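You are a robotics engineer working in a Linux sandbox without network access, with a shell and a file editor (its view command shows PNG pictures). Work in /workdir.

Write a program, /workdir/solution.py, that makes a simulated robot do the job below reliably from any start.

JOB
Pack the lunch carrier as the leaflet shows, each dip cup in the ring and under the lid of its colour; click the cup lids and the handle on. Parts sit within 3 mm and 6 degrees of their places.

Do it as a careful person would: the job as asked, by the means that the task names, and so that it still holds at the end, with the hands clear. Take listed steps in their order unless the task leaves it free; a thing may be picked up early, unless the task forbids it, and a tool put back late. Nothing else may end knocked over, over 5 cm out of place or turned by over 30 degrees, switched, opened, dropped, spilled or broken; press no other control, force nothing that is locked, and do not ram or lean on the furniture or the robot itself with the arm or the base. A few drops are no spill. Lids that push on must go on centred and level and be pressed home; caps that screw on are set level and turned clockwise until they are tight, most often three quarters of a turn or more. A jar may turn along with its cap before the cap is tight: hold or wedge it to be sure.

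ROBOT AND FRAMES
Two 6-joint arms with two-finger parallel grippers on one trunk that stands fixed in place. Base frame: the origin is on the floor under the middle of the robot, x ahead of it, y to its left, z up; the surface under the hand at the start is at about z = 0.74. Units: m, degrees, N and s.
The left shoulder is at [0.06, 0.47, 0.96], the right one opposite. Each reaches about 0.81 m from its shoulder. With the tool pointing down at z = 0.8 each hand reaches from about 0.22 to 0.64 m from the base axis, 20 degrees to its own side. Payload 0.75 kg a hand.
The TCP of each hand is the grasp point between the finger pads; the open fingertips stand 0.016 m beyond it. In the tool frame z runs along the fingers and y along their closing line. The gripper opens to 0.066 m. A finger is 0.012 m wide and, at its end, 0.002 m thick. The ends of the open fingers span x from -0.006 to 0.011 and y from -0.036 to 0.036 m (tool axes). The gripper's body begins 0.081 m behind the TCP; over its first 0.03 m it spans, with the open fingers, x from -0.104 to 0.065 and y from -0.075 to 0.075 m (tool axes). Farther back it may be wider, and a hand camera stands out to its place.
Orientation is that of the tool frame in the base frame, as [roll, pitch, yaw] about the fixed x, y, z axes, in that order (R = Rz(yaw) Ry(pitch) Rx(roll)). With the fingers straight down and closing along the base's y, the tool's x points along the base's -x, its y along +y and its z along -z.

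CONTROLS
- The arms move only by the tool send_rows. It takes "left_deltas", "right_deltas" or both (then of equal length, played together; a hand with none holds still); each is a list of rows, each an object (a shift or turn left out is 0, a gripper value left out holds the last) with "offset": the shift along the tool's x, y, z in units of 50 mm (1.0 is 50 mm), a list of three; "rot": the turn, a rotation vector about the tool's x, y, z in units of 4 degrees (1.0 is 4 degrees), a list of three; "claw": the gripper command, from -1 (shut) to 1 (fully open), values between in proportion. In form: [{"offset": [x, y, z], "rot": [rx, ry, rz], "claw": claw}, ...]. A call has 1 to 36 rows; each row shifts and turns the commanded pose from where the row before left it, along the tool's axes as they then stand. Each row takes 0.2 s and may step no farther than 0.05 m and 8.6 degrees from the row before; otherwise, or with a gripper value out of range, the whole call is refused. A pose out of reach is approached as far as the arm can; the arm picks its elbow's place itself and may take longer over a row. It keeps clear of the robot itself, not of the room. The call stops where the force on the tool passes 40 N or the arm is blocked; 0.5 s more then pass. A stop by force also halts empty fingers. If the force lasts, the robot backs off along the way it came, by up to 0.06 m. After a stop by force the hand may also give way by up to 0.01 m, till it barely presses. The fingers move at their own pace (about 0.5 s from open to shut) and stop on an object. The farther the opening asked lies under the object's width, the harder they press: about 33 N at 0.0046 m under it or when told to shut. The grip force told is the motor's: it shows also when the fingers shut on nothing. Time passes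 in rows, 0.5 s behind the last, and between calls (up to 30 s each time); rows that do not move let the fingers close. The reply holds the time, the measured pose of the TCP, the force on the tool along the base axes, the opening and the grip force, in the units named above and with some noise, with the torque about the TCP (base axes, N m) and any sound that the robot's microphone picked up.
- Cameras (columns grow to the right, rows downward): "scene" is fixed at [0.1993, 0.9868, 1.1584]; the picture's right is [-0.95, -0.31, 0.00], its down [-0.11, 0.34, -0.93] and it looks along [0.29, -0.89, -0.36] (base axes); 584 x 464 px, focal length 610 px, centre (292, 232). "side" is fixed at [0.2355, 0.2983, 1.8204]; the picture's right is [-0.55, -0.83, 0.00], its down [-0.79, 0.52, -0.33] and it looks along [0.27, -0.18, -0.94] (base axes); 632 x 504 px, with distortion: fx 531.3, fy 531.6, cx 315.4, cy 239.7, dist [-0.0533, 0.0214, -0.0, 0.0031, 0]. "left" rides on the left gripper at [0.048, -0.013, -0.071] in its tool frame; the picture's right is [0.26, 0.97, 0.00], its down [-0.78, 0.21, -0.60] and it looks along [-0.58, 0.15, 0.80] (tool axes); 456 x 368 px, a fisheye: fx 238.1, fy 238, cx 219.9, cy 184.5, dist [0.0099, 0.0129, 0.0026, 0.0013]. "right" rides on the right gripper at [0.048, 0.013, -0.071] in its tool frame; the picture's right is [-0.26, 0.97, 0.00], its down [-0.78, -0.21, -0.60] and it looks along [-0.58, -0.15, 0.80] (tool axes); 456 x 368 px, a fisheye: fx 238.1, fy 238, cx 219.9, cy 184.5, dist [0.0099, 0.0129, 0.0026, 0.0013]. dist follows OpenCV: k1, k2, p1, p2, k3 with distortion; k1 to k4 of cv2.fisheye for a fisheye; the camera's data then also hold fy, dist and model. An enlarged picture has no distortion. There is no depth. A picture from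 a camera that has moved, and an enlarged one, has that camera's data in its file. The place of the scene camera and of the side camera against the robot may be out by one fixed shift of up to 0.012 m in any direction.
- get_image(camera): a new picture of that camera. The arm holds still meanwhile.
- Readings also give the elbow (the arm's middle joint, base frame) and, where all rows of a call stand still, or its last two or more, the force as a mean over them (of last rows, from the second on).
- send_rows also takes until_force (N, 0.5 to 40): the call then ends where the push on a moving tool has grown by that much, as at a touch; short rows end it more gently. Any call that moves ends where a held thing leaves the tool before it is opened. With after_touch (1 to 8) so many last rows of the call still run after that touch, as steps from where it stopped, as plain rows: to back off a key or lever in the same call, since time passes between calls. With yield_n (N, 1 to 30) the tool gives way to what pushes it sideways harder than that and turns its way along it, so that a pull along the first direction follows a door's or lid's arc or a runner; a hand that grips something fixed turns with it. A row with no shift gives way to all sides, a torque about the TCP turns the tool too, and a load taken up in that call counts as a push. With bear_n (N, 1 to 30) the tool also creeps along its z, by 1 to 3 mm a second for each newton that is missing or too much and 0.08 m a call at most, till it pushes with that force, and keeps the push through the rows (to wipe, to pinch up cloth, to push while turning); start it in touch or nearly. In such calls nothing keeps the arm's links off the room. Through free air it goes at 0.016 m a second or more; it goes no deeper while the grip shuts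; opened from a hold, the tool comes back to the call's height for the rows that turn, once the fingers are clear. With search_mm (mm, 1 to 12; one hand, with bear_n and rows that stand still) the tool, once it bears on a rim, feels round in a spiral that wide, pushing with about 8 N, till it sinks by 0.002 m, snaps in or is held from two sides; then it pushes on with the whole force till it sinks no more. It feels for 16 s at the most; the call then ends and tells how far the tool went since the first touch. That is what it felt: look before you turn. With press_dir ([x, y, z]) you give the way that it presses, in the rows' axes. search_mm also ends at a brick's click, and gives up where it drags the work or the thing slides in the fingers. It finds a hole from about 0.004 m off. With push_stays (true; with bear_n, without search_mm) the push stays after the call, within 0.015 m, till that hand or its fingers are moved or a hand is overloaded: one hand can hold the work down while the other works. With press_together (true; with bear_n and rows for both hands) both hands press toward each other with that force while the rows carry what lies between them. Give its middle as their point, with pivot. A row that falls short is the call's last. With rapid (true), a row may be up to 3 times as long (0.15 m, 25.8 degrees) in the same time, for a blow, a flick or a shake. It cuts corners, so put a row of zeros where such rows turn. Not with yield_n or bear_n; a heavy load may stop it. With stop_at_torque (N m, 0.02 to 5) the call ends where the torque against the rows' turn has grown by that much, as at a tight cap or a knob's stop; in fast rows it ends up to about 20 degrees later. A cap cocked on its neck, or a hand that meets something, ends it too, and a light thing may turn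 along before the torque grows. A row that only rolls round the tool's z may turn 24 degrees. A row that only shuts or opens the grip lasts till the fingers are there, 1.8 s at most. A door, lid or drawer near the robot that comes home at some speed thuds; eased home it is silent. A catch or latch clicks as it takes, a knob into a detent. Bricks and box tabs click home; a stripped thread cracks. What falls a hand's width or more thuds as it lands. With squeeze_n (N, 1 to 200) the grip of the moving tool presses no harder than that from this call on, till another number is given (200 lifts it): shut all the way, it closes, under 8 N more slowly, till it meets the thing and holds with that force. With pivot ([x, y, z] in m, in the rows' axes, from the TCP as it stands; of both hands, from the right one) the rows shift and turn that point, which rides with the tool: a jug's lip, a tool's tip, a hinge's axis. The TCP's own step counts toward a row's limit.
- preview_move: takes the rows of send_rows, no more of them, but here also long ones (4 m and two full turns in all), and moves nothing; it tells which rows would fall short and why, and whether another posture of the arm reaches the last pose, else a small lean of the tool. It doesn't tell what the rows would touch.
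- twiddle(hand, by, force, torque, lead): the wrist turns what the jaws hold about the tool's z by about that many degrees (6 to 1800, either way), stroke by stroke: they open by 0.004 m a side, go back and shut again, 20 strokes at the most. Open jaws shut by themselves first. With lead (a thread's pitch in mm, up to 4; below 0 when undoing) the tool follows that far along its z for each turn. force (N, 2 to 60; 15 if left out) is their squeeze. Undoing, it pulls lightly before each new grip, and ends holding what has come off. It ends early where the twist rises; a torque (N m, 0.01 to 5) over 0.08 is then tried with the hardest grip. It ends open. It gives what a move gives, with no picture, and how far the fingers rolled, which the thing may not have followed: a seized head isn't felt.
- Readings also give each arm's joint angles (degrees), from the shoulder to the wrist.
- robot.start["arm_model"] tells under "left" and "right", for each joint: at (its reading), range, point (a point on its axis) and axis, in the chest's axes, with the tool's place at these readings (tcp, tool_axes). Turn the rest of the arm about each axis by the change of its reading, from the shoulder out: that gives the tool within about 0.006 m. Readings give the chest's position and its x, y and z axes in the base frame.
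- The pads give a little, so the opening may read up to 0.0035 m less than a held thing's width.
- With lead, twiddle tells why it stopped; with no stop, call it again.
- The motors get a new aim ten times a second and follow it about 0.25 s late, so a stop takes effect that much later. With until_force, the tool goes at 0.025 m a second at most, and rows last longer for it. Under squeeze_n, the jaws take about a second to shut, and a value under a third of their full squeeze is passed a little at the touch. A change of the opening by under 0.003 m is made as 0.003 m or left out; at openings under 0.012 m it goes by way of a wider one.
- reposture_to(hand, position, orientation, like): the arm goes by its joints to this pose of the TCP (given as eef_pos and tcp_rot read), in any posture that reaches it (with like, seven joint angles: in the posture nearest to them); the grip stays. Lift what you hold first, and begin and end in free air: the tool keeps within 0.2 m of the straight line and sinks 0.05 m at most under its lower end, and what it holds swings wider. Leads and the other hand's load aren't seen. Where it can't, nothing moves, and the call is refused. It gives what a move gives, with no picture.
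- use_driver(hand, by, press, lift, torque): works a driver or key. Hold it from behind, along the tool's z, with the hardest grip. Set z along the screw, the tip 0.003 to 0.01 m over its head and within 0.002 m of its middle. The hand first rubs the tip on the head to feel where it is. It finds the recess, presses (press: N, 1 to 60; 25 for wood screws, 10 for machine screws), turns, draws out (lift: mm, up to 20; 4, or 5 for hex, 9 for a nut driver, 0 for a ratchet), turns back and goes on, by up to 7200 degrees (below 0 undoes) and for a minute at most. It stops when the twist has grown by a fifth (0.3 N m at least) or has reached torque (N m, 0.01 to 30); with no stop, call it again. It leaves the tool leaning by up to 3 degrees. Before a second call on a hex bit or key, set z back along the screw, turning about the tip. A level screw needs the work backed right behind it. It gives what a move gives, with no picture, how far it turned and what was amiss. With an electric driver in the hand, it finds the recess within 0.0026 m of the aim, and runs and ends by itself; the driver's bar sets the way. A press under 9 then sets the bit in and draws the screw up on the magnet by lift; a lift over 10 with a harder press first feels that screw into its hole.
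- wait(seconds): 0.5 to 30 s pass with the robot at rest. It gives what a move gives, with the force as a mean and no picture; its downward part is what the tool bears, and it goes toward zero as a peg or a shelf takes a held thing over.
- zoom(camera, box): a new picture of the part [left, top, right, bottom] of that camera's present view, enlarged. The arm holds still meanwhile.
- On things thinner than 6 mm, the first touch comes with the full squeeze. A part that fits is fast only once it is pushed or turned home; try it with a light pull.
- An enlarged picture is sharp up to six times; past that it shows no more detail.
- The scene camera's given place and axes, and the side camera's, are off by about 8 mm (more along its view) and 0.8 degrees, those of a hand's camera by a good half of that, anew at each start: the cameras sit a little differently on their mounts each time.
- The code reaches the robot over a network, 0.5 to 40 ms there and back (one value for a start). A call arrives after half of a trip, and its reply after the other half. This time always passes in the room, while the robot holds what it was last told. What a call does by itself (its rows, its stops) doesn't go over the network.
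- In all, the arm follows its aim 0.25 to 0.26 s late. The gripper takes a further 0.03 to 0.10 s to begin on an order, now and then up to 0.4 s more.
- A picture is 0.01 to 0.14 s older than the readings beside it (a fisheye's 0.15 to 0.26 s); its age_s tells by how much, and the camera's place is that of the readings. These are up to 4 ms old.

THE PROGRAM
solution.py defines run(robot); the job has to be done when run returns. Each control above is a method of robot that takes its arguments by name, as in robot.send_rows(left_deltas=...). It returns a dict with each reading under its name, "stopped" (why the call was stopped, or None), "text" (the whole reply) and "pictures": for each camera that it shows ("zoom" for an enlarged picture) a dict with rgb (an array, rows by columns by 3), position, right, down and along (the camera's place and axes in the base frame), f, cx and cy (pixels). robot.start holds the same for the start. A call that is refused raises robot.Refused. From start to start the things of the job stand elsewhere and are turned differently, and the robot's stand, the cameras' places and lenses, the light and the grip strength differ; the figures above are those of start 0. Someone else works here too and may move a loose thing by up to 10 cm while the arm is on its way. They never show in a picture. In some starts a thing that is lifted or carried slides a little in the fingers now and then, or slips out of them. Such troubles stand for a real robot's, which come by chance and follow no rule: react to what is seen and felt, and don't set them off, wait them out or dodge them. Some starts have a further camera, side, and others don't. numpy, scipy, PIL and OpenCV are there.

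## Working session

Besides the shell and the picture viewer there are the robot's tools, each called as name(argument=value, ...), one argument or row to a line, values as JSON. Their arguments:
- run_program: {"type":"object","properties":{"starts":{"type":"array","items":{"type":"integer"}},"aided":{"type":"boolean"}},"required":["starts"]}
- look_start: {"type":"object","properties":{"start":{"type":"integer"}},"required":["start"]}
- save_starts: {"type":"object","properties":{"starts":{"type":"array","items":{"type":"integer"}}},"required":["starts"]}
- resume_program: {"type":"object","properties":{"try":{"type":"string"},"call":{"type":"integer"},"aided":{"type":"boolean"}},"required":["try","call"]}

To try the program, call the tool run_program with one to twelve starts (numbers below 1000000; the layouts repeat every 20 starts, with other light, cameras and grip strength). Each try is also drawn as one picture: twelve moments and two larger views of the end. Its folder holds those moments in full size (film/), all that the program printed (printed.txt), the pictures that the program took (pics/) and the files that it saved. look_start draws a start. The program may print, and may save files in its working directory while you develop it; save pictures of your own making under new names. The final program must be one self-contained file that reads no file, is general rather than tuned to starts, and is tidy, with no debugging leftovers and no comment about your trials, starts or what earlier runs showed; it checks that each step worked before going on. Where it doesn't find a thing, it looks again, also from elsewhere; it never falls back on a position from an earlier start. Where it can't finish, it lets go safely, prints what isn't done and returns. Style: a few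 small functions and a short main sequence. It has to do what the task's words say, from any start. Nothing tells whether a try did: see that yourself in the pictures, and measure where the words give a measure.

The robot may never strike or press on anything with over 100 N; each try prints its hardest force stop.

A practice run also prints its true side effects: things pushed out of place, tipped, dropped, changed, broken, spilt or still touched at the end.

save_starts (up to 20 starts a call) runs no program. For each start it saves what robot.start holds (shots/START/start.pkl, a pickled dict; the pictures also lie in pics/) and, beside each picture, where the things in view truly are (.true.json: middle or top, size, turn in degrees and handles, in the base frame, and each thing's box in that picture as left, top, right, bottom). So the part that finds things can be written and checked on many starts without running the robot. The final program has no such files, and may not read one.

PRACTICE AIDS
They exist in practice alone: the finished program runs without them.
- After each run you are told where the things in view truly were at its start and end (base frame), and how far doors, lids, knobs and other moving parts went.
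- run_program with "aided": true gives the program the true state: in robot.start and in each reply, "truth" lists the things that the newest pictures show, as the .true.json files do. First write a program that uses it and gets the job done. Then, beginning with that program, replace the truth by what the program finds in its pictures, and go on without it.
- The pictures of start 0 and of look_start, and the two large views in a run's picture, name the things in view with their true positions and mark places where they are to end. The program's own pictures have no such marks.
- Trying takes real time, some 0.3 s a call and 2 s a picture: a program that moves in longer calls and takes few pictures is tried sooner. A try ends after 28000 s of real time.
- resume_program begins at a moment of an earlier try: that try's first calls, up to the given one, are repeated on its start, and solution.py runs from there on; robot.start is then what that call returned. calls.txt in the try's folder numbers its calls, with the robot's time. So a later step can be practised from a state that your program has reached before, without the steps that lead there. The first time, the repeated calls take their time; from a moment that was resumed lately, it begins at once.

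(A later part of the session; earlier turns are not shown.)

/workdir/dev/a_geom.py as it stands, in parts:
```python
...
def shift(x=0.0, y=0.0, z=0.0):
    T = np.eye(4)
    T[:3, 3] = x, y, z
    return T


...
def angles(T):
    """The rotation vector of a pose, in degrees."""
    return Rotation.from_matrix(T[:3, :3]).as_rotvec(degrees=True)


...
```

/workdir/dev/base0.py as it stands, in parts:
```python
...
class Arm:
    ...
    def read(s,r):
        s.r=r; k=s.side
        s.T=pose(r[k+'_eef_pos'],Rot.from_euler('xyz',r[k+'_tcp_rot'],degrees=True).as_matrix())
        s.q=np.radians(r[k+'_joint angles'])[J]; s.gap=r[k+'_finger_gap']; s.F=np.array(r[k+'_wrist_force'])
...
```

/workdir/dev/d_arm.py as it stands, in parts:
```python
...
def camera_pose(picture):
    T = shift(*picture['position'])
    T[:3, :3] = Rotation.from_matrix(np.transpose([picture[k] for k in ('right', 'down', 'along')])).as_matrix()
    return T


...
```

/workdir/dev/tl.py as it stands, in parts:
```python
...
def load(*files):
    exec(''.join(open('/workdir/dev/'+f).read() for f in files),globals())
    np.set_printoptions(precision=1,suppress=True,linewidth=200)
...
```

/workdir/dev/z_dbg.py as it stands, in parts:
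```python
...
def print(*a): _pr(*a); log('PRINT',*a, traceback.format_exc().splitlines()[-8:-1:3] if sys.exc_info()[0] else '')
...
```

```bash
cd /workdir/dev; cat f_plan.py g_steps.py
```

```text
# ---------------------------------------------------------------- planning

HAND_POINTS = np.array([[0, -0.075, -0.081], [0, 0.075, -0.081], [0, -0.075, -0.11], [0, 0.075, -0.11], [0, 0, -0.1],
                        [0.065, 0, -0.071], [-0.104, 0, -0.11], [-0.104, 0, -0.15], [-0.05, 0, -0.13],
                        *(circle(0.045, z, 8)[0][k] for z in (-0.15, -0.2, -0.25) for k in range(8))])


def clearance(T, gap, points):
    """How far these points, the table and the robot's base lie outside a hand at T, whose body is taken a little larger."""
    x, y, z = apply(inv(T), points).T
    back, y = TIP[2] - z, abs(y)
    fingers = [y - gap / 2 - 0.002 - np.minimum(0.44 * back, 0.03), x - 0.0083 - 0.2 * back, -0.0015 - 0.35 * back - x, -back]
    rail = [y - 0.083, abs(x) - 0.04, 0.087 - back]
    cameras = [y - 0.043, x - 0.073, -0.112 - x, 0.08 - back]
    outside = np.min([np.max(box + [back - top], 0) for box, top in ((fingers, 0.1), (rail, 0.3), (cameras, 0.18))])
    x, _, z = apply(T, HAND_POINTS).T
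    return min(outside, z.min() - TABLE - 0.008, np.maximum(x - 0.18, z - 0.92).min())


def strain(arm, T, lift, gap, obstacles, least=0.002):
    """How awkward it is for an arm to be at a pose, back off from it and rise by lift; infinite if it cannot."""
    scrapes = T[2, 3] < TABLE + 0.04 and abs(T[2, 1]) > 0.15
    if scrapes or not all(map(arm.reaches, (T, shift(z=lift) @ T, arm.above(T)))):
        return np.inf
    room = min(clearance(T, gap, obstacles), clearance(T @ shift(z=-0.05), OPEN, obstacles))
    twist, slant = abs(arm.joints(T)[[3, 5]]).max(), np.degrees(np.arccos(np.clip(-T[2, 2], -1, 1)))
    stretch = norm(arm.wrist(shift(z=lift) @ T))
    cost = 100 * stretch + 1000 * max(0, stretch - 0.57) + 0.1 * max(0, twist - 100) + 0.5 * slant + 2000 * max(0, 0.012 - room)
    return cost if room > least else np.inf


def layout(bench):
    """The trays' middles, the middle of the gap between them, and the x of the table's near edge."""
    trays = np.array([bench.locate(side + ' tray')[:3, 3] for side in ('left', 'right')])
    return trays, trays.mean(0), trays[:, 0].mean() - 0.215


def obstacles(bench, *ignored):
    """Points on the parts as they stand, and on the leaflet behind the trays."""
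    gap = layout(bench)[1]
    points = [[gap + (0.2 + 0.42 * z, y, z) for y in np.arange(-0.2, 0.21, 0.02) for z in np.arange(0, 0.27, 0.02)]]
    for name, T in bench.places.items():
        if name not in ignored:
            points += [outline_points(PARTS[name].outline, T), T[None, :3, 3][:int(PARTS[name].radius > 0)]]
    return np.concatenate(points)


def plan(bench, name, goals, lift, *ignored):
    """The least awkward way to bring a part to one of these poses: (arm, name, its pose, grasp, goal), or None."""
    part, points, ways = PARTS[name], obstacles(bench, name, *ignored), []
    starts = turned(name, bench.locate(name))
    for arm, grasp in product(bench.arms, part.grasps):
        put = [strain(arm, goal @ grasp, lift, part.width + 0.007, points) for goal in goals]
        if min(put) < np.inf:
            take = [strain(arm, T @ grasp, 0.04, part.width + 0.016, points, -0.004) for T in starts]
            ways.append((min(put) + min(take), arm, name, starts[np.argmin(take)], grasp, goals[np.argmin(put)]))
    cost, *way = min(ways, key=lambda w: w[0], default=[np.inf])
    return way if cost < np.inf else None


def relay_spots(bench, name):
    """Free places at which both arms can take a part, the easiest first."""
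    part, points = PARTS[name], obstacles(bench, name)
    near = lambda spots: np.maximum(*(reach(arm, spots) for arm in bench.arms))
    spots = free_spots(bench, name, 0.04, near)[:450:3]
    costs = [sum(min(strain(arm, T @ grasp, 0.04, part.width + 0.016, points)
                     for T in turned(name, spot) for grasp in part.grasps) for arm in bench.arms) for spot in spots]
    return [spots[k] for k in np.argsort(costs)[:8] if costs[k] < np.inf]


def free_spots(bench, name, room, cost):
    """Level places for a part with so much room around it, the cheapest first."""
    trays, gap, edge = layout(bench)
    grid = np.array([(x, y) for x in np.arange(0.28, gap[0] + 0.15, 0.01) for y in gap[1] + np.arange(-0.4, 0.41, 0.01)])
    grid = grid[grid[:, 0] > edge + PARTS[name].radius + 0.015]
    space = cKDTree(obstacles(bench, name)[:, :2]).query(grid)[0] - PARTS[name].radius
    on_tray = (abs(grid[:, None] - trays[:, :2]) < (0.17, 0.155)).all(2).any(1)
    costs = cost(grid) + 10 * np.maximum(0, room - space)
    return [shift(*grid[k], TRAY if on_tray[k] else TABLE) for k in np.argsort(costs) if space[k] > 0.4 * room]


def reach(arm, spots):
    return norm(spots - arm.shoulder[:2], axis=1)


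def lookout(eye, target, avoided):
    """A pose from which a hand sees a target between its fingers, clear of these points."""
    ray, options = unit([-0.018, 0, -0.016] - eye.camera[:3, 3]), []
    for swing, tilt, distance in product((0, -15, 15, -30, 30), (0, -10, 10, 20), (0.27, 0.3, 0.34)):
        T = (shift(*target) @ turn(z=swing - np.copysign(90, eye.shoulder[1])) @ turn(y=-tilt) @ DOWN
             @ shift(*-(eye.camera[:3, 3] + distance * ray)))
        if eye.reaches(T):
            crowding = 2000 * max(0, 0.04 - clearance(T, OPEN, avoided))
            options.append((0.5 * abs(swing) + abs(tilt) + 300 * distance + crowding, T))
    if not options:
        raise Failed('the carrier cannot be watched')
    return min(options, key=lambda o: o[0])[1]


# ---------------------------------------------------------------- handling

def hover_over(arm, name, T, tool):
    """Bring the camera to a good view of a part, with the tool turned like this."""
    part, tool = PARTS[name], tool.copy()
    ahead = arm.camera[:3, 3] + part.distance * np.array([-0.28, 0, 0.96])
    tool[:3, 3] = apply(T, part.paint[1] * UP) - tool[:3, :3] @ (ahead * [1, 0, 1])
    arm.travel(arm.drawn_in(tool, 0.58))


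def holds(arm, name):
    """Shut the fingers, and tell whether they stop on this part."""
    part = PARTS[name]
    arm.grip(0, squeeze_n=part.squeeze)
    return part.width - min(0.005, 0.6 * part.width) < arm.gap < part.width + 0.004


def pick_up(bench, arm, name, T, grasp):
    part = PARTS[name]
    bench.other(arm).park()
    arm.grip(OPEN)
    hover_over(arm, name, T, T @ grasp)
    if 'frame' not in bench.stack or norm((T - bench.places['frame'])[:2, 3]) > 0.07:
        bench.homes[name] = T
    del bench.places[name]
    T = examine(arm, name, T, 0.02)
    if T is None:
        raise Failed(f'the {name} is not where it was')
    room = clearance(T @ grasp, part.width + 0.016, obstacles(bench))
    if room < -0.007 or not arm.reaches(shift(z=0.03) @ T @ grasp, 0.597):
        bench.places[name] = T
        raise Failed(f'the {name} has to be taken in another way')
    arm.move(T @ grasp @ shift(z=-0.05))
    arm.grip(part.width + np.clip(0.008 + room, 0.009, 0.016))
    T, quality, _ = arm.look(outline_points(part.outline, T), 0.006).refine(part.outline, T, 0.002)
    if quality < 0.45:
        raise Failed(f'the {name} has moved')
    arm.move(T @ grasp @ shift(z=-0.04 if name == 'frame' else -0.025), 0.012)
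    arm.move(T @ grasp, 0.01, adapt=False)
    if not holds(arm, name):
        raise Failed(f'the fingers missed the {name}')
    arm.load, arm.held = name, inv(arm.pose) @ T
    arm.move(shift(z=0.04) @ arm.pose, 0.012)


def let_go(arm):
    arm.grip(arm.gap + 0.009)
    arm.load = None
    arm.move(arm.pose @ shift(z=-0.05), 0.015)


def set_down(bench, arm, goal):
    """Stand the held part at a place. It may hang askew, and then comes to stand where its foot is."""
    name, tool = arm.load, goal @ inv(arm.held)
    arm.travel(shift(z=0.045) @ tool)
    with suppress(Failed):
        tool = shift(*(goal - track(arm, arm, 0.015))[:2, 3]) @ tool
    arm.move(shift(z=0.018) @ tool, 0.012)
    arm.move(shift(z=-0.002) @ tool, 0.008, adapt=False)
    let_go(arm)
    seen = examine(arm, name, goal, 0.025)
    if seen is not None:
        bench.places[name] = seen


def fetch(bench, name, goals, lift, *ignored):
    """Pick a part up so that it can be brought to one of its goals; the other arm passes it on if need be."""
    way = plan(bench, name, goals, lift, *ignored)
    for spot in () if way else relay_spots(bench, name):
        passing = plan(bench, name, turned(name, spot), 0.035)
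        if passing:
            pick_up(bench, *passing[:-1])
            set_down(bench, passing[0], passing[-1])
            way = plan(bench, name, goals, lift, *ignored)
            break
    if not way:
        raise Failed(f'no arm can bring the {name} to its place')
    pick_up(bench, *way[:-1])
    return way[0], way[-1]


def carry(bench, name, spots):
    set_down(bench, *fetch(bench, name, [T for spot in spots for T in turned(name, spot)], 0.035))


def track(arm, eye, span=None, outline=None):
    """Measure by this or the other arm's camera where the held part is; it may have tipped in the fingers."""
    outline, T = outline or PARTS[arm.load].outline, arm.pose @ arm.held
    span = span or (0.002 if eye is arm else 0.005)
    view = eye.look(outline_points(outline, T), span + 0.006)
    arm.hide_fingers(view)
    T, quality, _ = view.locate(outline, [T], span) if span > 0.003 else view.refine(outline, T, 0.001)
    if quality < 0.55:
        tipped = [arm.pose @ turn_about(TIP, a) @ arm.held for a in product(range(-10, 11, 5), range(-10, 11, 5), (-5, 0, 5))]
        other, better, _ = view.locate(outline, tipped, max(span, 0.008))
        if better > max(quality + 0.05, 0.5):
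            T, quality = other, better
    if quality < 0.75 * PARTS[arm.load].least:
        raise Failed(f'the {arm.load} is not seen in the hand')
    arm.held = inv(arm.pose) @ T
    return T


def see_past(arm, eye, outline, poses, span, tilt):
    """Measure a thing past the part that an arm holds over it."""
    view = eye.look(outline_points(outline, poses[0]), span + 0.004)
    arm.hide_fingers(view)
    view.hide(outline_points(PARTS[arm.load].outline, arm.pose @ arm.held, view.pose[:3, 3]))
    T, quality, covariance = view.locate(outline, poses, span, tilt) if span > 0.003 else view.refine(outline, poses[0], span)
    if quality < 0.4:
        raise Lost(f'the place for the {arm.load} is not seen')
    return T, covariance


def descend(arm, eye, goal, height, adapt=False):
    """Lower the held part to so high over its goal. Gives the miss, as a camera sees it."""
    arm.move(shift(z=height) @ goal @ inv(arm.held), 0.01, adapt)
    return inv(shift(z=height) @ goal) @ track(arm, eye)


def steer(arm, eye, goal, height, within):
    """Descend till the part is in line. The joints go true only one way, so each try starts from above."""
    for attempt in range(6):
        if attempt:
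            arm.move(shift(z=0.014) @ arm.pose, 0.012, adapt=False)
        miss = descend(arm, eye, goal, height, adapt=True)
        if norm(miss[:2, 3]) < within and norm(angles(miss)) < 1.5:
            break


def proud(name, miss):
    """How far the highest side of a part stands over its place."""
    return miss[2, 3] + PARTS[name].radius * norm(miss[:2, 2])


def settle(arm, eye, goal, within):
    """Ease the held part into its seat, and let go of it."""
    tool = goal @ inv(arm.held)
    for height in 0.003, 0, -0.002:
        arm.move(shift(z=height) @ tool, 0.006, adapt=False)
        arm.stir(1.0)
        if proud(arm.load, inv(goal) @ track(arm, eye, outline=PARTS[arm.load].top)) < within:
            return let_go(arm)
    raise Failed(f'the {arm.load} does not slip into place')


def confirm(bench, eye, name, goal, within):
    """Check that a part which has been let go sits at its goal, and count it as packed."""
    outline = PARTS[name].top or PARTS[name].outline
    T, quality, _ = eye.look(outline_points(outline, goal), 0.008).locate(outline, [goal], 0.004, 3)
    if quality < 0.75 * PARTS[name].least:
        bench.places[name] = goal
        raise Failed(f'the {name} is not seen at its place')
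    bench.places[name], miss = T, inv(goal) @ T
    if norm(miss[:2, 3]) > 0.008 or proud(name, miss) > within:
        raise Failed(f'the {name} does not sit well')
    bench.stack[name] = inv(bench.places['frame']) @ goal


def press(arm, touch):
    """Push down with the shut fingertips, from a pose in which they just touch. Tells whether it clicked."""
    arm.grip(0, squeeze_n=200)
    arm.move(shift(z=0.02) @ touch)
    arm.move(shift(z=0.008) @ touch, 0.012)
    clicks = arm.clicks
    with suppress(Failed):
        arm.move(touch, 0.01, adapt=False)
        for _ in range(10):
            if arm.clicks == clicks:
                arm.send([shift(z=-0.006) @ arm.command])
    arm.move(shift(z=0.02) @ touch, 0.01)
    return arm.clicks > clicks


def click_on(bench, name, tips):
    """Press a part home, at the place where a close look finds it, till it is heard to click."""
    T = bench.places[name]
    arm, tip = min(product(bench.arms, tips), key=lambda way: 1000 * norm(way[0].wrist(T @ way[1])) + abs(way[0].joints(T @ way[1])[5]))
    bench.other(arm).park()
    for _ in range(3):
        arm.grip(OPEN)
        hover_over(arm, name, T, T @ tip)
        T = examine(arm, name, T, 0.008)
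        if T is None:
            raise Lost(f'the {name} is not where it was put')
        if press(arm, stood(T) @ tip):
            return
    print(f'The {name} is on, but was not heard to click.')


def recover(bench):
    """Free the hands after a failure: put back what is still held, and withdraw."""
    for arm in sorted(bench.arms, key=lambda arm: arm.load is not None):
        if arm.load and holds(arm, arm.load):
            arm.move(shift(z=max(0, CRUISE - arm.pose[2, 3])) @ arm.pose, 0.012, adapt=False)
            homes, points = turned(arm.load, bench.homes[arm.load]), obstacles(bench)
            set_down(bench, arm, min(homes, key=lambda T: strain(arm, T @ inv(arm.held), 0.04, arm.gap, points, -1)))
        elif arm.load or arm.pose[2, 3] < CRUISE - 0.02:
            let_go(arm)
        arm.park()


# ---------------------------------------------------------------- the steps of the leaflet

def place_frame(bench, name):
    """Pass the cups and their lids to the left arm, and stand the frame where both arms can work on it."""
    left, right, gap = bench.left, bench.right, layout(bench)[1]
    for small in [f'{c} {kind}' for kind in ('cup', 'cap') for c in COLOURS]:
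        if bench.locate(small)[1, 3] < gap[1] + 0.11:
            cost = lambda spots: abs(reach(left, spots) - 0.42) + 5 * np.maximum(0, gap[1] + 0.19 - spots[:, 1])
            carry(bench, small, free_spots(bench, small, 0.04, cost)[:1])
    cost = lambda spots: 4 * np.maximum(0, reach(left, spots) - 0.53) + reach(right, spots)
    goal = next(T for T in free_spots(bench, name, 0.03, cost) if T[2, 3] == TABLE)
    for _ in range(3):
        miss = inv(goal) @ bench.locate(name)
        if norm(miss[:2, 3]) < 0.02 and abs(wrap(heading(miss[:, 0]), 180)) < 12 and not askew(name, miss):
            bench.stack[name] = np.eye(4)
            return
        carry(bench, name, [goal])
    raise Failed('the frame does not come to stand between the arms')


def watch(bench, arm, goal):
    """Have the other hand's camera measure the frame and the part held over it. Gives the goal as it sees it."""
    eye, F = bench.other(arm), bench.places['frame']
    hand = np.concatenate([apply(T, HAND_POINTS) for T in (arm.pose, goal @ inv(arm.held))])
    eye.grip(OPEN)
    eye.travel(lookout(eye, apply(F, 0.15 * UP), hand))
    track(arm, eye, 0.025)
    outline = partial(stack_outline, [name for name in bench.stack if name in SEATS])
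    bench.restack(stood(eye.learn(*see_past(arm, eye, outline, [F @ turn(z=a) for a in (0, -3, 3, -6, 6)], 0.025, 4))))
    track(arm, eye, 0.012)
    return bench.places['frame'] @ inv(F) @ goal


def lower_on(bench, name):
    """Lower a tin, the lid or the handle on to the carrier while the other hand's camera watches."""
    if name in bench.stack:
        return
    mouth = {'lid': 0.008, 'handle': POST_TOP - SEATS['handle']}.get(name, POST_TOP - EAR - SEATS[name])
    arm, goal = fetch(bench, name, turned(name, bench.places['frame'] @ shift(z=SEATS[name])), mouth + 0.045)
    arm.travel(shift(z=mouth + 0.045) @ goal @ inv(arm.held))
    eye, goal = bench.other(arm), watch(bench, arm, goal)
    descend(arm, eye, goal, mouth + 0.025, adapt=True)
    steer(arm, eye, goal, mouth + 0.006, 0.001 if name == 'handle' else 0.0016)
    for height in np.arange(mouth - 0.008, 0.005, -0.035):
        if proud(name, descend(arm, eye, goal, height)) > 0.012:
            raise Failed(f'the {name} is caught on its way down')
    settle(arm, eye, goal, 0.005)
    confirm(bench, eye, name, goal, 0.006 if name == 'handle' else 0.003)
    eye.park()


def find_rings(bench):
    arm, tin = bench.left, bench.places['yellow tin']
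    bench.right.park()
    hover_over(arm, 'yellow tin', tin, turn(z=heading(tin[:3, 3] - arm.shoulder)) @ DOWN)
    tin = examine(arm, 'yellow tin', tin, 0.02)
    if tin is None:
        raise Lost('the yellow tin is not where it was')
    bench.restack(tin @ inv(bench.stack['yellow tin']))
    view = arm.look(outline_points(rim_outline, tin))
    for c in COLOURS:
        ring, poses = PARTS[c + ' ring'], [tin @ turn(z=a) @ shift(RING_CIRCLE, 0, TIN_FLOOR) for a in range(0, 360, 2)]
        T = max(poses, key=lambda T: view.painted(apply(T, circle(*ring.paint, 40)[0]), c, PAINTS[c][2]))
        if not has_colour(view, c + ' ring', T) or view.refine(ring.outline, T, 0.002)[1] < 0.5:
            raise Failed(f'the {c} ring was not found')
        bench.places[c + ' ring'], bench.stack[c + ' ring'] = T, inv(bench.places['frame']) @ T


def filled_ring_outline(colour, eye):
    return only(ring_outline(colour, eye), clear_of(eye, 0.017, 0, 0.027)) + cup_top_outline(colour, eye)


def centre_on(bench, name, wide, fine, seat):
    """Set a cup into its ring, or a lid on its cup, by the hand's own camera. Gives the arm and the place.

    wide, fine: outlines of what lies below, to find it and to measure it.
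    """
    colour = PARTS[name].colour
    if colour + ' ring' not in bench.stack:
        find_rings(bench)
    goals = [bench.places[colour + ' ring'] @ shift(z=seat) @ turn(z=a) for a in (0, -12, 12, -24, 24)]
    arm, goal = fetch(bench, name, goals, 0.07, colour + ' ring', colour + ' cup')
    arm.travel(shift(z=0.07) @ goal @ inv(arm.held))
    track(arm, arm, 0.008)
    for outline, span, height, within in (wide, 0.012, 0.028 + seat, 0.01), (fine, 0.002, 0.01, 0.0012):
        below = partial(placed, partial(outline, colour), shift(z=-seat))
        goal[:3, 3] = see_past(arm, arm, below, [goal], span, 0.5)[0][:3, 3]
        steer(arm, arm, goal, height, within)
    settle(arm, arm, goal, 0.004)
    return arm, goal


def seat_cup(bench, name):
    arm, goal = centre_on(bench, name, ring_outline, ring_outline, 0)
    confirm(bench, arm, name, goal, 0.006)


def cap_cup(bench, name):
    clicks = sum(arm.clicks for arm in bench.arms)
    if name not in bench.stack:
        arm, goal = centre_on(bench, name, filled_ring_outline, cup_top_outline, CAP_SEAT)
        confirm(bench, arm, name, goal, 0.006)
        if sum(arm.clicks for arm in bench.arms) > clicks or press(arm, bench.places[name] @ pinch(0.0105 * UP)):
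            return
    click_on(bench, name, [pinch(0.0105 * UP, yaw) for yaw in range(0, 360, 30)])


def fit_handle(bench, name):
    clicks = sum(arm.clicks for arm in bench.arms)
    lower_on(bench, name)
    if sum(arm.clicks for arm in bench.arms) == clicks:
        click_on(bench, name, [pinch((BAR + 0.009) * UP, yaw) for yaw in (90, -90)])


STEPS = {'frame': place_frame, 'blue tin': lower_on, 'red tin': lower_on, 'yellow tin': lower_on,
         **{c + ' cup': seat_cup for c in COLOURS}, **{c + ' cap': cap_cup for c in COLOURS},
         'lid': lower_on, 'handle': fit_handle}


def attempt(bench, step, *arguments):
    """Do a step; after a failure, clear up and try it again. Tells whether it was done."""
    trouble = None
    for _ in range(8):
        try:
            if trouble:
                recover(bench)
            if isinstance(trouble, Lost):
                bench.find_carrier()
            step(bench, *arguments)
            return True
        except (Failed, bench.left.robot.Refused, np.linalg.LinAlgError) as failure:
            trouble = failure
            print(f'Trouble: {failure}.')
    return False


def run(robot):
    bench, todo = Bench(robot), list(STEPS)
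    attempt(bench, Bench.survey)
    while todo and attempt(bench, STEPS[todo[0]], todo[0]):
        del todo[0]
    attempt(bench, recover)
    print('Not done: ' + ', '.join(todo) if todo else 'The carrier is packed.')
```

```bash
cd /workdir/dev; cat z_dbg.py mk.sh ed.py lg.sh ctx.sh chk.py t_bias.py
```

```text
# ================= development harness
import pickle,time,sys,traceback,os
np.set_printoptions(precision=1,suppress=True,linewidth=220)
TRUE={'left tray':'rice and adobo tray','right tray':'carrier lid tray','frame':'carrier frame','lid':'carrier lid','handle':'carrier handle','blue tin':'blue rice tin','red tin':'red adobo tin','yellow tin':'yellow dip tin',**{c+' cup':c+' dip cup' for c in COLOURS},**{c+' cap':c+' cup lid' for c in COLOURS}}
class Dbg: calls=0; t=0; n=0; fits=[]; truth={}; out=None; cur=None
def log(*a):
    if Dbg.out is None: Dbg.out=open('log.txt','w')
    _pr(f'[{Dbg.calls} {Dbg.t:.0f}s]',*a,file=Dbg.out,flush=True)
class Rob:
    def __init__(s,r): s.r=r; s.start=r.start; s.Refused=r.Refused
    def __getattr__(s,k):
        def f(**kw):
            Dbg.calls+=1; r=getattr(s.r,k)(**kw); Dbg.t=r.get('t',Dbg.t)
            for t in r.get('truth',[]): Dbg.truth[t['name']]=t
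            for key in r:
                if ('sound' in key or 'heard' in key) and r[key]: log('   SOUND',key,repr(r[key]))
            if 'heard' in r['text']: log('   HEARD',r['text'][r['text'].index('heard'):][:100])
            for key in r:
                if 'reach' in key: log('   SHORT',r[key])
            if k=='reposture_to': log('   ANCHOR')
            if r.get('stopped'): log('   STOPPED',r['stopped'])
            if Dbg.n<0: log(r['text'])
            return r
        return f
def pz(T): return f'{T[:3,3]*1e3} yaw {heading(T[:,0]):.1f} lean {lean(T)[:2]}'
def tru(name):
    t=Dbg.truth.get(TRUE.get(name))
    return f"| true {np.array(t['centre'])*1e3} yaw {t['yaw']} tilt {t['tilt']} foot {t['foot_top_z']}" if t else ''
def caller(skip=('locate','refine','fit','_fit','_locate','_refine','_move','settle','travel','f','wrapper')):
    f=sys._getframe(2); names=[]
    while f and len(names)<2:
        if f.f_code.co_name not in skip: names.append(f)
        f=f.f_back
    return names
_f=View.fit
_l=View.locate; _r=View.refine
def _locate(self,outline,poses,*a,**k): return _fit(self,outline,poses[0],_l(self,outline,poses,*a,**k))
def _refine(self,outline,T,*a,**k): return _fit(self,outline,T,_r(self,outline,T,*a,**k))
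def _fit(self,outline,T,r):
    c=caller(); loc=c[0].f_locals
    name=loc.get('name') or getattr(loc.get('arm'),'load',None) or ''
    if c[0].f_code.co_name=='see_past': name='frame' if c[1].f_code.co_name=='watch' else name.replace('cup','ring').replace('cap','cup')
    if c[0].f_code.co_name=='find_rings': name=loc['c']+' ring'
    Dbg.n+=1
    log(f'  fit#{Dbg.n} {c[0].f_code.co_name}<{c[1].f_code.co_name} {name} q {r[1]:.2f} {pz(r[0])} moved {(r[0][:3,3]-T[:3,3])*1e3} sd {np.sqrt(np.diag(r[2]))[:3]*1e3}',tru(name))
    im=self.picture['rgb'].copy(); im[self.free==0]=im[self.free==0]//2+np.uint8([0,0,50])
    for k,_,px,n in self.trace(outline,r[0]):
        for p in px:
            if abs(p).max()<3000: cv2.circle(im,tuple(int(v) for v in np.round(p*16)),12,(0,255,255),-1,cv2.LINE_AA,4)
    cv2.putText(im,f'{Dbg.n} {c[0].f_code.co_name} {name} {r[1]:.2f}',(3,14),0,.5,(255,0,255),1,cv2.LINE_AA)
    cv2.imwrite(f'f{Dbg.n:04d}.jpg',im[...,::-1],[1,88])
    Dbg.fits.append(dict(n=Dbg.n,call=Dbg.calls,who=c[0].f_code.co_name,name=name,pose=self.pose,free=np.packbits(self.free),T0=T,T=r[0],q=r[1],cov=r[2],pic={k:v for k,v in self.picture.items() if k!='rgb'},jpg=cv2.imencode('.jpg',self.picture['rgb'],[1,95])[1]))
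    return r
View.locate=_locate; View.refine=_refine
_m=Arm.move; Dbg.moves=[]
def _move(self,T,*a,**k):
    q0=self.joints(self.read)
    try: _m(self,T,*a,**k)
    finally:
        Dbg.moves.append(dict(arm=self.side,load=self.load,a=a,k=k,q0=q0,goal=self.joints(self.as_read(T)),cmd=self.command is not None and self.joints(self.command),q=self.joints(self.read),side=Dbg.side,call=Dbg.calls))
        c=caller(); log(f' move {self.side[0]} {c[0].f_code.co_name} to {T[:3,3]*1e3} miss {(self.pose[:3,3]-T[:3,3])*1e3} {norm(angles(inv(T)@self.pose)):.1f}deg q {self.joints(self.read)[3:].round()} F {self.force} gap {self.gap*1e3:.1f}')
Arm.move=_move
_g=Arm.grip
def _grip(self,*a,**k): _g(self,*a,**k); log(f' grip {self.side[0]} {a} gap {self.gap*1e3:.1f} force',self.reply[self.side+'_gripper_force'])
Arm.grip=_grip
_p=plan
def plan(bench,name,goals,*a):
    t=time.process_time(); w=_p(bench,name,goals,*a); Dbg.cur=name
    log(f'plan {name} {time.process_time()-t:.1f}s',w and f'{w[0].side} start {pz(w[2])} axis {w[3][:3,2].round(2).tolist()} goal {pz(w[4])} clear {clearance(w[2]@w[3],PARTS[name].width+.016,obstacles(bench,name,*a[1:]))*1e3:.0f} {clearance(w[4]@w[3],PARTS[name].width+.007,obstacles(bench,name,*a[1:]))*1e3:.0f}'); return w
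_s=Arm.send; Dbg.wr=[]
def _send(self,*a,**k):
    f=sys._getframe(1); Dbg.side=f.f_locals.get('side')
    try: _s(self,*a,**k)
    finally:
        if self.command is not None: Dbg.wr.append(dict(arm=self.side,load=self.load,cmd=self.joints(self.command),q=self.joints(self.read),F=self.force,M=np.array(self.reply[self.side+'_ft_torque']),who=f.f_code.co_name))
        if f.f_code.co_name=='press': t=f.f_locals['touch']; log('   PRESS',(self.pose[:3,3]-t[:3,3])*1e3,angles(self.pose@inv(t)),'F',self.force,tru(Dbg.cur))
Arm.send=_send
_st=descend
def descend(arm,eye,goal,height,*a,**k):
    m=_st(arm,eye,goal,height,*a,**k); log(f'   MISS {arm.load} h {height*1e3:.0f}',m[:3,3]*1e3,angles(m)); return m
_cf=confirm
def confirm(bench,eye,name,goal,within):
    try: _cf(bench,eye,name,goal,within)
    finally:
        if name in bench.places: miss=inv(goal)@bench.places[name]; log('CONFIRM',name,miss[:3,3]*1e3,angles(miss),f'proud {proud(name,miss)*1e3:.1f}')
def save(bench,k):
    pickle.dump(dict(ver=1,calls=Dbg.calls,places=bench.places,stack=bench.stack,homes=bench.homes,k=k,arms=[{a:v for a,v in arm.__dict__.items() if a not in('robot','wide','reply')}|{'pic':arm.wide.picture} for arm in bench.arms]),open(f'state{k}.pkl','wb'))
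def restore(robot,f):
    S=pickle.load(open(f,'rb')); bench=Bench.__new__(Bench); bench.places,bench.stack=S['places'],S['stack']; arms=[]; bench.homes=S.get('homes',{})
    for d in S['arms']:
        a=Arm.__new__(Arm); a.__dict__.update(d); a.robot=robot; a.clicks=0; a.friction=d.get('friction',np.array([0.15, 1.0, 0.45, 0.15, 0.2, 0.2])); a.wide=View(d['pic'],np.eye(4)); a.reply=robot.start; arms.append(a)
        if not S.get('ver'): a.command=None; a.sag,a.friction=np.array([[0, 1.25, -0.6, 0, 0.35, 0], [0.15, 0.95, 0.5, 0.15, 0.25, 0.2]])
    bench.left,bench.right=bench.arms=tuple(arms); Dbg.calls=S['calls']; return bench,S['k']
_pr=print
def print(*a): _pr(*a); log('PRINT',*a, traceback.format_exc().splitlines()[-8:-1:3] if sys.exc_info()[0] else '')
def run(robot):
    robot=Rob(robot); bench,first=restore(robot,RESUME) if RESUME else (Bench(robot),0)
    try:
        for k,(step,*args) in enumerate([(Bench.survey,)]+[(s,n) for n,s in STEPS.items()]):
            if k<first: continue
            if k>=LAST: k-=1; break
            log(f'STEP {k}',step.__name__,args,f'cpu {time.process_time():.0f}'); save(bench,k)
            if not attempt(bench,step,*args): print('NOT DONE',k,args); break
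        save(bench,k+1)
        if LAST==99: attempt(bench,recover)
        if 'extra' in globals(): extra(bench)
        log('END')
    except Exception as e:
        log('ERROR',traceback.format_exc()); print('step',k,repr(e))
    pickle.dump(Dbg.wr,open('wr.pkl','wb')); pickle.dump(Dbg.moves,open('moves.pkl','wb')); pickle.dump(Dbg.fits,open('fits.pkl','wb'))
#!/bin/bash
# mk.sh [state file|None] [last step]
cd /workdir/dev; cat a_geom.py b_shapes.py c_view.py d_arm.py e_world.py f_plan.py g_steps.py z_dbg.py $3 > ../solution.py
if [ -n "$1" ] && [ "$1" != None ]; then echo "RESUME='/workdir/runs/$1'" >> ../solution.py; python -c "import pickle;print('call',pickle.load(open('/workdir/runs/$1','rb'))['calls'])"; else echo "RESUME=None" >> ../solution.py; fi
echo "LAST=${2:-99}" >> ../solution.py; cd /tmp; python -c "import sys;sys.path.insert(0,'/workdir');import solution"
def sub(f,a,b,n=1):
    f='/workdir/dev/'+f; s=open(f).read(); assert a in s,(f,a); open(f,'w').write(s.replace(a,b,n))
def between(f,a,b,new):
    f='/workdir/dev/'+f; s=open(f).read(); i=s.index(a); j=s.index(b,i+1) if b else len(s); open(f,'w').write(s[:i]+new+s[j:])
#!/bin/bash
# lg.sh RUN [grep pattern] : compact log
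grep -E "${2:-.}" /workdir/runs/$1/log.txt | sed -E 's/ sd \[[^]]*\]//; s/ +/ /g; s/\[ /[/g; s/ \]/]/g' | cut -c1-${W:-200}
#!/bin/bash
# ctx.sh RUN pattern before after [max lines]
W=260 /workdir/dev/lg.sh $1 | grep -v "move . \(park\|hover\|find\)\| grip " | sed -E 's/ q \[[^]]*\] F/ F/; s/ moved \[[^]]*\]//; s/ foot.*//; s/^\[([0-9]+) [0-9]+s\]/\1/; s/ gap [0-9.]+$//' | grep -m${5:-1} -B$3 -A$4 -E "$2" | cut -c1-150
"""chk.py RUNPREFIX : judge ends from the saved truth"""
import sys,glob,re,os
for d in sorted(glob.glob(f'/workdir/runs/{sys.argv[1]}*')):
    print(os.path.basename(d),os.listdir(d)[:0],end=' ')
    if os.path.exists(d+'/log.txt'):
        L=open(d+'/log.txt').read()
        print('snaps',len(re.findall('HEARD.*snap',L)),'other',[l[:50] for l in re.findall('HEARD (.*)',L) if 'snap' not in l],'stops',L.count('STOPPED'),'short',L.count('SHORT'),'err',L.count('ERROR'))
exec(open('/workdir/dev/t_set.py').read().split('for d in')[0])
for run in sys.argv[1:]:
    d='/workdir/runs/'+run; S=pickle.load(open(d+'/state1.pkl','rb')); M=pickle.load(open(d+'/moves.pkl','rb')); F=pickle.load(open(d+'/fits.pkl','rb'))
    for a in S['arms']:
        arm=Arm.__new__(Arm); arm.__dict__.update(a); A=[];B=[];Y=[]
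        for m in M:
            if m['arm']!=arm.side: continue
            f=next((f for f in F if f['call']==m['call']+1),None)
            if f is None: continue
            P=camera_pose(f['pic'])@inv(arm.told_camera); Rd=arm.forward(m['q'])
            if norm((P-Rd)[:3,3])>.012: continue
            A.append(np.c_[np.eye(3),Rd[:3,:3]]); B.append((P-Rd)[:3,3]*1e3); Y.append(norm(angles(inv(P)@Rd)))
        if len(A)<4: continue
        x=np.linalg.lstsq(np.concatenate(A),np.concatenate(B),rcond=.02)[0]; res=np.array(B)-np.array(A)@x
        print(run,arm.side,len(A),'bias',arm.bias*1e3,'max',norm(B,axis=1).max().round(1),'base',x[:3],'tool',x[3:],'res',res.std(0),'rot',np.median(Y).round(2))
```

```bash
cd /workdir/dev; ls ../runs | tail -30; cat t_set.py t_fr2.py t_hop.py; export OMP_NUM_THREADS=1; python t_bias.py 038_start24 038_start20 038_start29 038_start31
```

```text
035_start11
035_start12
035_start13
035_start7
035_start8
035_start9
036_start14
036_start15
036_start16
036_start17
036_start18
036_start19
036_start28
036_start32
037_start20
037_start21
037_start22
037_start23
037_start24
037_start25
037_start26
037_start27
038_start20
038_start24
038_start25
038_start29
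038_start30
038_start31
038_start33
038_start34
__name__='x'
exec(open('/workdir/dev/t_cal2.py').read())
load('a_geom.py','b_shapes.py','c_view.py','d_arm.py','e_world.py','f_plan.py','g_steps.py')
import re,os
def info(run):
    R={}
    for l in open(f'/workdir/runs/{run}/log.txt'):
        m=re.search(r'fit#(\d+) (\S+) .*\| true \[([^\]]*)\] yaw (\S+) tilt (\S+)',l)
        if m: R[int(m[1])]=(m[2],np.array(m[3].split(),float),float(m[4]),float(m[5]))
    return R
for d in sorted(glob.glob('/workdir/runs/03[45]_*')):
    run=os.path.basename(d); I=info(run); last=-1; out=[]
    for v,f in views(run,lambda f:f['who']=='track' and f['name'].endswith('cup')):
        if I[f['n']][0]!='track<centre_on' or f['T0'][2,3]>.86 or f['call']==last: continue
        last=f['call']; c=f['name'].split()[0]
        T,q,_=v.refine(partial(cup_top_outline,c),f['T0'],.001)
        out.append(f"{f['q']:.2f}/{q:.2f} dz {(T[2,3]-f['T'][2,3])*1e3:.1f}")
    print(run,*out,sep=' | ')
exec(open('/workdir/dev/t_set.py').read().split('for d in')[0])
run='037_start24'; ims=[]
for v,f in views(run,lambda f:f['n'] in (35,36,40,45,39)):
    R=[]
    for a,b in product((-4,-2,0,2,4),repeat=2):
        T,q,c=v.locate(frame_outline,[turn_about(f['T'][:3,3],(a,b,0))@f['T']],.004); R.append((q,T,c))
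    R.sort(key=lambda r:-r[0]); print(f['n'],f"was {f['q']:.2f}",f['T'][:3,3]*1e3,lean(f['T'])[:2],'cam',v.pose[:3,3]*1e3)
    for q,T,c in R[:1]+R[5:6]: print(f'    {q:.2f}',T[:3,3]*1e3,lean(T)[:2],f'{heading(T[:,0]):.1f}','sd',np.degrees(np.sqrt(np.diag(c))[3:]).round(2).tolist())
    ims.append(draw(v,[(frame_outline,R[0][1],(0,255,255))],1.0))
sheet(ims[:4],4,scale=.7)
exec(open('/workdir/dev/t_set.py').read().split('for d in')[0])
import collections
def hop(v,o,best,slack,step=2.0):
    for _ in range(3):
        T=best[0]; fine=1.5
        new=max((v.fit(o,turn_about(T[:3,3],step*turn(z=a)[:3,0])@T,fine,slack) for a in range(0,360,45)),key=lambda f:f[1])
        if new[1]<best[1]+.015: break
        best=new
    return best
N=collections.Counter()
for d in sorted(sum((glob.glob(f'/workdir/runs/{r}*') for r in sys.argv[1:]),[])):
    run=os.path.basename(d); I=info(run); F=pickle.load(open(d+'/fits.pkl','rb'))
    for v,f in views(run,lambda f:(f['name']=='frame' and f['who'] in('examine','see_past','track','pick_up')) or (f['who']=='examine' and f['name'].endswith('tin'))):
        if f['n'] not in I or norm(f['T'][:2,3]*1e3-I[f['n']][1][:2])>40: continue
        o=PARTS[f['name']].outline
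        if f['who']=='see_past':
            name=[g for g in F if g['n']<f['n'] and g['who']=='track'][-1]['name']; o=partial(stack_outline,list(SEATS)[:list(SEATS).index(name)])
        b0=v.fit(o,f['T'],.5,(.015,.015,.015,4,4,5)); t=time.time()
        b=hop(v,o,b0,(.015,.015,.015,4,4,5)); N[f['who'],f['name'][-3:]]+=1
        if b[1]>b0[1]+.01: print(run[2:],f['n'],I[f['n']][0],f['name'],f"{f['q']:.2f} {b0[1]:.2f}->{b[1]:.2f}",lean(f['T'])[:2],lean(b[0])[:2],'true',I[f['n']][3],f'{time.time()-t:.1f}s')
print(N)
038_start24 left 202 bias [3.3 1.6 2.9] max 8.1 base [3.4 0.7 2.4] tool [ 3.2 -0.7  2.7] res [0.2 0.2 0.2] rot 0.15
038_start24 right 9 bias [-0.1  0.6 -0.6] max 0.7 base [-0.1  0.5 -0. ] tool [ 0.  -0.1  0.1] res [0.1 0.1 0.2] rot 0.09
038_start20 left 49 bias [ 0.7 -0.3  0.9] max 0.9 base [ 0.  -0.2  0.4] tool [-0.1  0.   0.1] res [0.1 0.2 0.2] rot 0.11
038_start20 right 11 bias [ 0.1  0.1 -0.3] max 0.5 base [-0.   0.  -0.1] tool [-0.2 -0.2  0. ] res [0.1 0.2 0.1] rot 0.11
038_start29 left 20 bias [-0.8  0.1  0.3] max 0.6 base [-0.1 -0.2 -0.1] tool [0.1 0.2 0.2] res [0.1 0.2 0.2] rot 0.08
038_start29 right 6 bias [ 0.2 -0.  -0.1] max 0.5 base [ 0.2 -0.  -0.4] tool [-0.  -0.  -0.7] res [0.2 0.1 0.1] rot 0.1
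038_start31 left 50 bias [0.5 0.  0.5] max 0.5 base [-0.   0.1 -0.1] tool [-0.1  0.1 -0.1] res [0.1 0.1 0.1] rot 0.06
038_start31 right 11 bias [ 0.1  0.1 -0.1] max 0.6 base [0.4 0.  0.3] tool [-0.   0.2  0.1] res [0.1 0.1 0.2] rot 0.06
```

```bash
cd /workdir; export OMP_NUM_THREADS=1; python - <<'E'
import sys,pickle,glob,numpy as np
exec(open('/workdir/dev/a_geom.py').read()); exec(open('/workdir/dev/b_shapes.py').read()); exec(open('/workdir/dev/c_view.py').read()); exec(open('/workdir/dev/d_arm.py').read())
np.set_printoptions(precision=2,suppress=True,linewidth=200)
for s in range(40):
    try: S=pickle.load(open(f'shots/{s}/start.pkl','rb'))
    except Exception as e: print(s,e); continue
    out=[]
    for side in 'left','right':
        T=shift(*S[side+'_eef_pos']); T[:3,:3]=Rotation.from_euler('xyz',S[side+'_tcp_rot'],degrees=True).as_matrix()
        C=inv(T)@camera_pose(S['pictures'][side]); out.append(f"{C[:3,3]*1e3} {angles(C)} f {S['pictures'][side]['f']:.0f}")
    print(s,*out)
E
```

```text
0 [ 48.04 -13.69 -70.32] [-31.17 -24.11  72.53] f 238 [ 48.18  12.64 -71.3 ] [-25.73 -33.44 100.9 ] f 238
1 [ 49.29 -12.77 -69.8 ] [-31.05 -24.01  72.46] f 238 [ 47.97  13.09 -71.26] [-25.6  -33.45 100.82] f 238
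2 [ 48.89 -12.29 -70.37] [-31.14 -23.94  72.46] f 238 [ 47.9   12.63 -71.23] [-25.74 -33.39 100.74] f 238
3 [ 48.09 -12.36 -70.3 ] [-31.03 -24.02  72.49] f 238 [ 48.    12.76 -71.2 ] [-25.55 -33.51 100.86] f 238
4 [ 48.67 -12.46 -70.68] [-31.13 -23.98  72.4 ] f 238 [ 47.87  12.76 -71.09] [-25.7  -33.39 100.75] f 238
5 [ 47.61 -12.66 -70.32] [-31.05 -23.93  72.42] f 238 [ 47.95  12.85 -71.37] [-25.57 -33.27 100.7 ] f 238
6 [ 47.19 -13.02 -70.36] [-31.15 -24.07  72.39] f 238 [ 47.84  12.99 -70.71] [-25.69 -33.48 100.76] f 238
7 [ 47.67 -13.39 -70.27] [-31.11 -24.    72.42] f 238 [ 47.77  12.94 -71.41] [-25.68 -33.36 100.82] f 238
8 [ 48.04 -13.13 -70.47] [-31.12 -23.98  72.37] f 238 [ 48.3   12.84 -71.32] [-25.69 -33.46 100.73] f 238
9 [ 48.54 -12.59 -70.31] [-31.17 -23.96  72.45] f 238 [ 47.87  12.76 -71.08] [-25.67 -33.39 100.78] f 238
10 [ 49.19 -13.5  -69.97] [-31.17 -24.1   72.36] f 238 [ 47.87  12.62 -71.12] [-25.67 -33.5  100.73] f 238
11 [ 47.22 -12.64 -70.45] [-31.17 -23.96  72.48] f 238 [ 48.1   12.73 -71.62] [-25.61 -33.35 100.84] f 238
12 [ 47.89 -12.66 -70.3 ] [-31.16 -23.97  72.4 ] f 238 [ 48.57  12.91 -70.74] [-25.72 -33.34 100.72] f 238
13 [ 48.02 -13.27 -70.64] [-31.13 -23.92  72.49] f 238 [ 47.97  12.88 -70.96] [-25.62 -33.41 100.8 ] f 238
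14 [ 47.17 -12.87 -70.59] [-31.18 -23.87  72.5 ] f 238 [ 48.22  12.85 -71.32] [-25.72 -33.26 100.84] f 238
15 [ 47.47 -12.37 -70.38] [-31.1  -23.95  72.36] f 238 [ 48.2   12.66 -71.3 ] [-25.63 -33.42 100.72] f 238
16 [ 47.97 -11.96 -70.48] [-31.15 -24.03  72.52] f 238 [ 48.1   12.56 -71.2 ] [-25.67 -33.46 100.87] f 238
17 [ 47.07 -13.06 -70.4 ] [-31.1  -23.97  72.54] f 238 [ 47.85  13.14 -71.19] [-25.64 -33.32 100.89] f 238
18 [ 48.49 -12.74 -70.62] [-31.2  -23.95  72.49] f 238 [ 48.02  12.85 -71.23] [-25.68 -33.31 100.84] f 238
19 [ 48.67 -12.44 -70.6 ] [-31.16 -24.    72.36] f 238 [ 49.57  13.15 -70.1 ] [-25.68 -33.5  100.72] f 238
20 [ 48.81 -12.47 -70.1 ] [-31.14 -23.91  72.44] f 238 [ 48.2   12.71 -71.34] [-25.62 -33.23 100.8 ] f 238
21 [ 47.6  -12.16 -70.9 ] [-31.22 -23.91  72.41] f 238 [ 48.07  12.58 -71.36] [-25.8  -33.29 100.69] f 238
22 [ 48.29 -13.19 -70.28] [-31.15 -23.9   72.42] f 238 [ 48.18  12.63 -71.6 ] [-25.65 -33.3  100.75] f 238
23 [ 48.89 -12.64 -70.42] [-31.15 -23.98  72.48] f 238 [ 48.05  12.64 -71.19] [-25.63 -33.31 100.86] f 238
24 [ 51.38 -14.41 -68.07] [-31.17 -24.11  72.47] f 238 [ 48.03  12.23 -71.56] [-25.68 -33.45 100.84] f 238
25 [ 47.61 -12.29 -70.3 ] [-31.18 -23.94  72.53] f 238 [ 48.17  12.76 -71.18] [-25.68 -33.36 100.83] f 238
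26 [ 48.19 -11.95 -70.31] [-31.23 -23.91  72.37] f 238 [ 48.03  12.68 -71.49] [-25.67 -33.24 100.81] f 238
27 [ 47.69 -13.39 -70.28] [-31.23 -23.99  72.47] f 238 [ 47.85  12.94 -71.09] [-25.69 -33.3  100.86] f 238
28 [ 48.01 -13.41 -70.28] [-31.06 -24.01  72.39] f 238 [ 48.18  12.71 -71.63] [-25.6  -33.35 100.78] f 238
29 [ 47.29 -12.88 -70.69] [-31.15 -24.01  72.49] f 238 [ 48.27  12.84 -71.1 ] [-25.66 -33.43 100.75] f 238
30 [ 48.39 -12.39 -70.27] [-31.16 -23.93  72.5 ] f 238 [ 47.98  12.92 -71.42] [-25.6  -33.38 100.85] f 238
31 [ 48.59 -12.84 -70.52] [-31.16 -24.01  72.44] f 238 [ 48.2   12.74 -71.12] [-25.62 -33.43 100.82] f 238
32 [ 46.97 -12.46 -70.49] [-31.16 -23.93  72.42] f 238 [ 48.2   12.98 -71.48] [-25.69 -33.3  100.72] f 238
33 [ 48.82 -12.39 -70.49] [-31.12 -24.05  72.5 ] f 238 [ 48.07  12.86 -71.18] [-25.62 -33.49 100.76] f 238
34 [ 47.97 -13.29 -70.46] [-31.19 -24.    72.4 ] f 238 [ 47.8   12.91 -71.55] [-25.78 -33.37 100.77] f 238
35 [ 48.47 -12.56 -70.38] [-31.05 -23.97  72.41] f 238 [ 48.13  12.66 -71.51] [-25.67 -33.36 100.77] f 238
36 [ 47.12 -12.79 -70.41] [-31.18 -24.01  72.54] f 238 [ 48.3   12.65 -71.4 ] [-25.71 -33.37 100.87] f 238
37 [ 48.52 -13.01 -70.66] [-31.16 -24.07  72.51] f 238 [ 48.05  12.79 -71.24] [-25.71 -33.46 100.81] f 238
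38 [ 47.61 -12.12 -70.26] [-31.12 -24.    72.46] f 238 [ 48.18  12.71 -71.43] [-25.65 -33.42 100.87] f 238
39 [ 48.37 -12.89 -70.66] [-31.08 -23.96  72.49] f 238 [ 47.95  13.03 -71.2 ] [-25.67 -33.31 100.86] f 238
```

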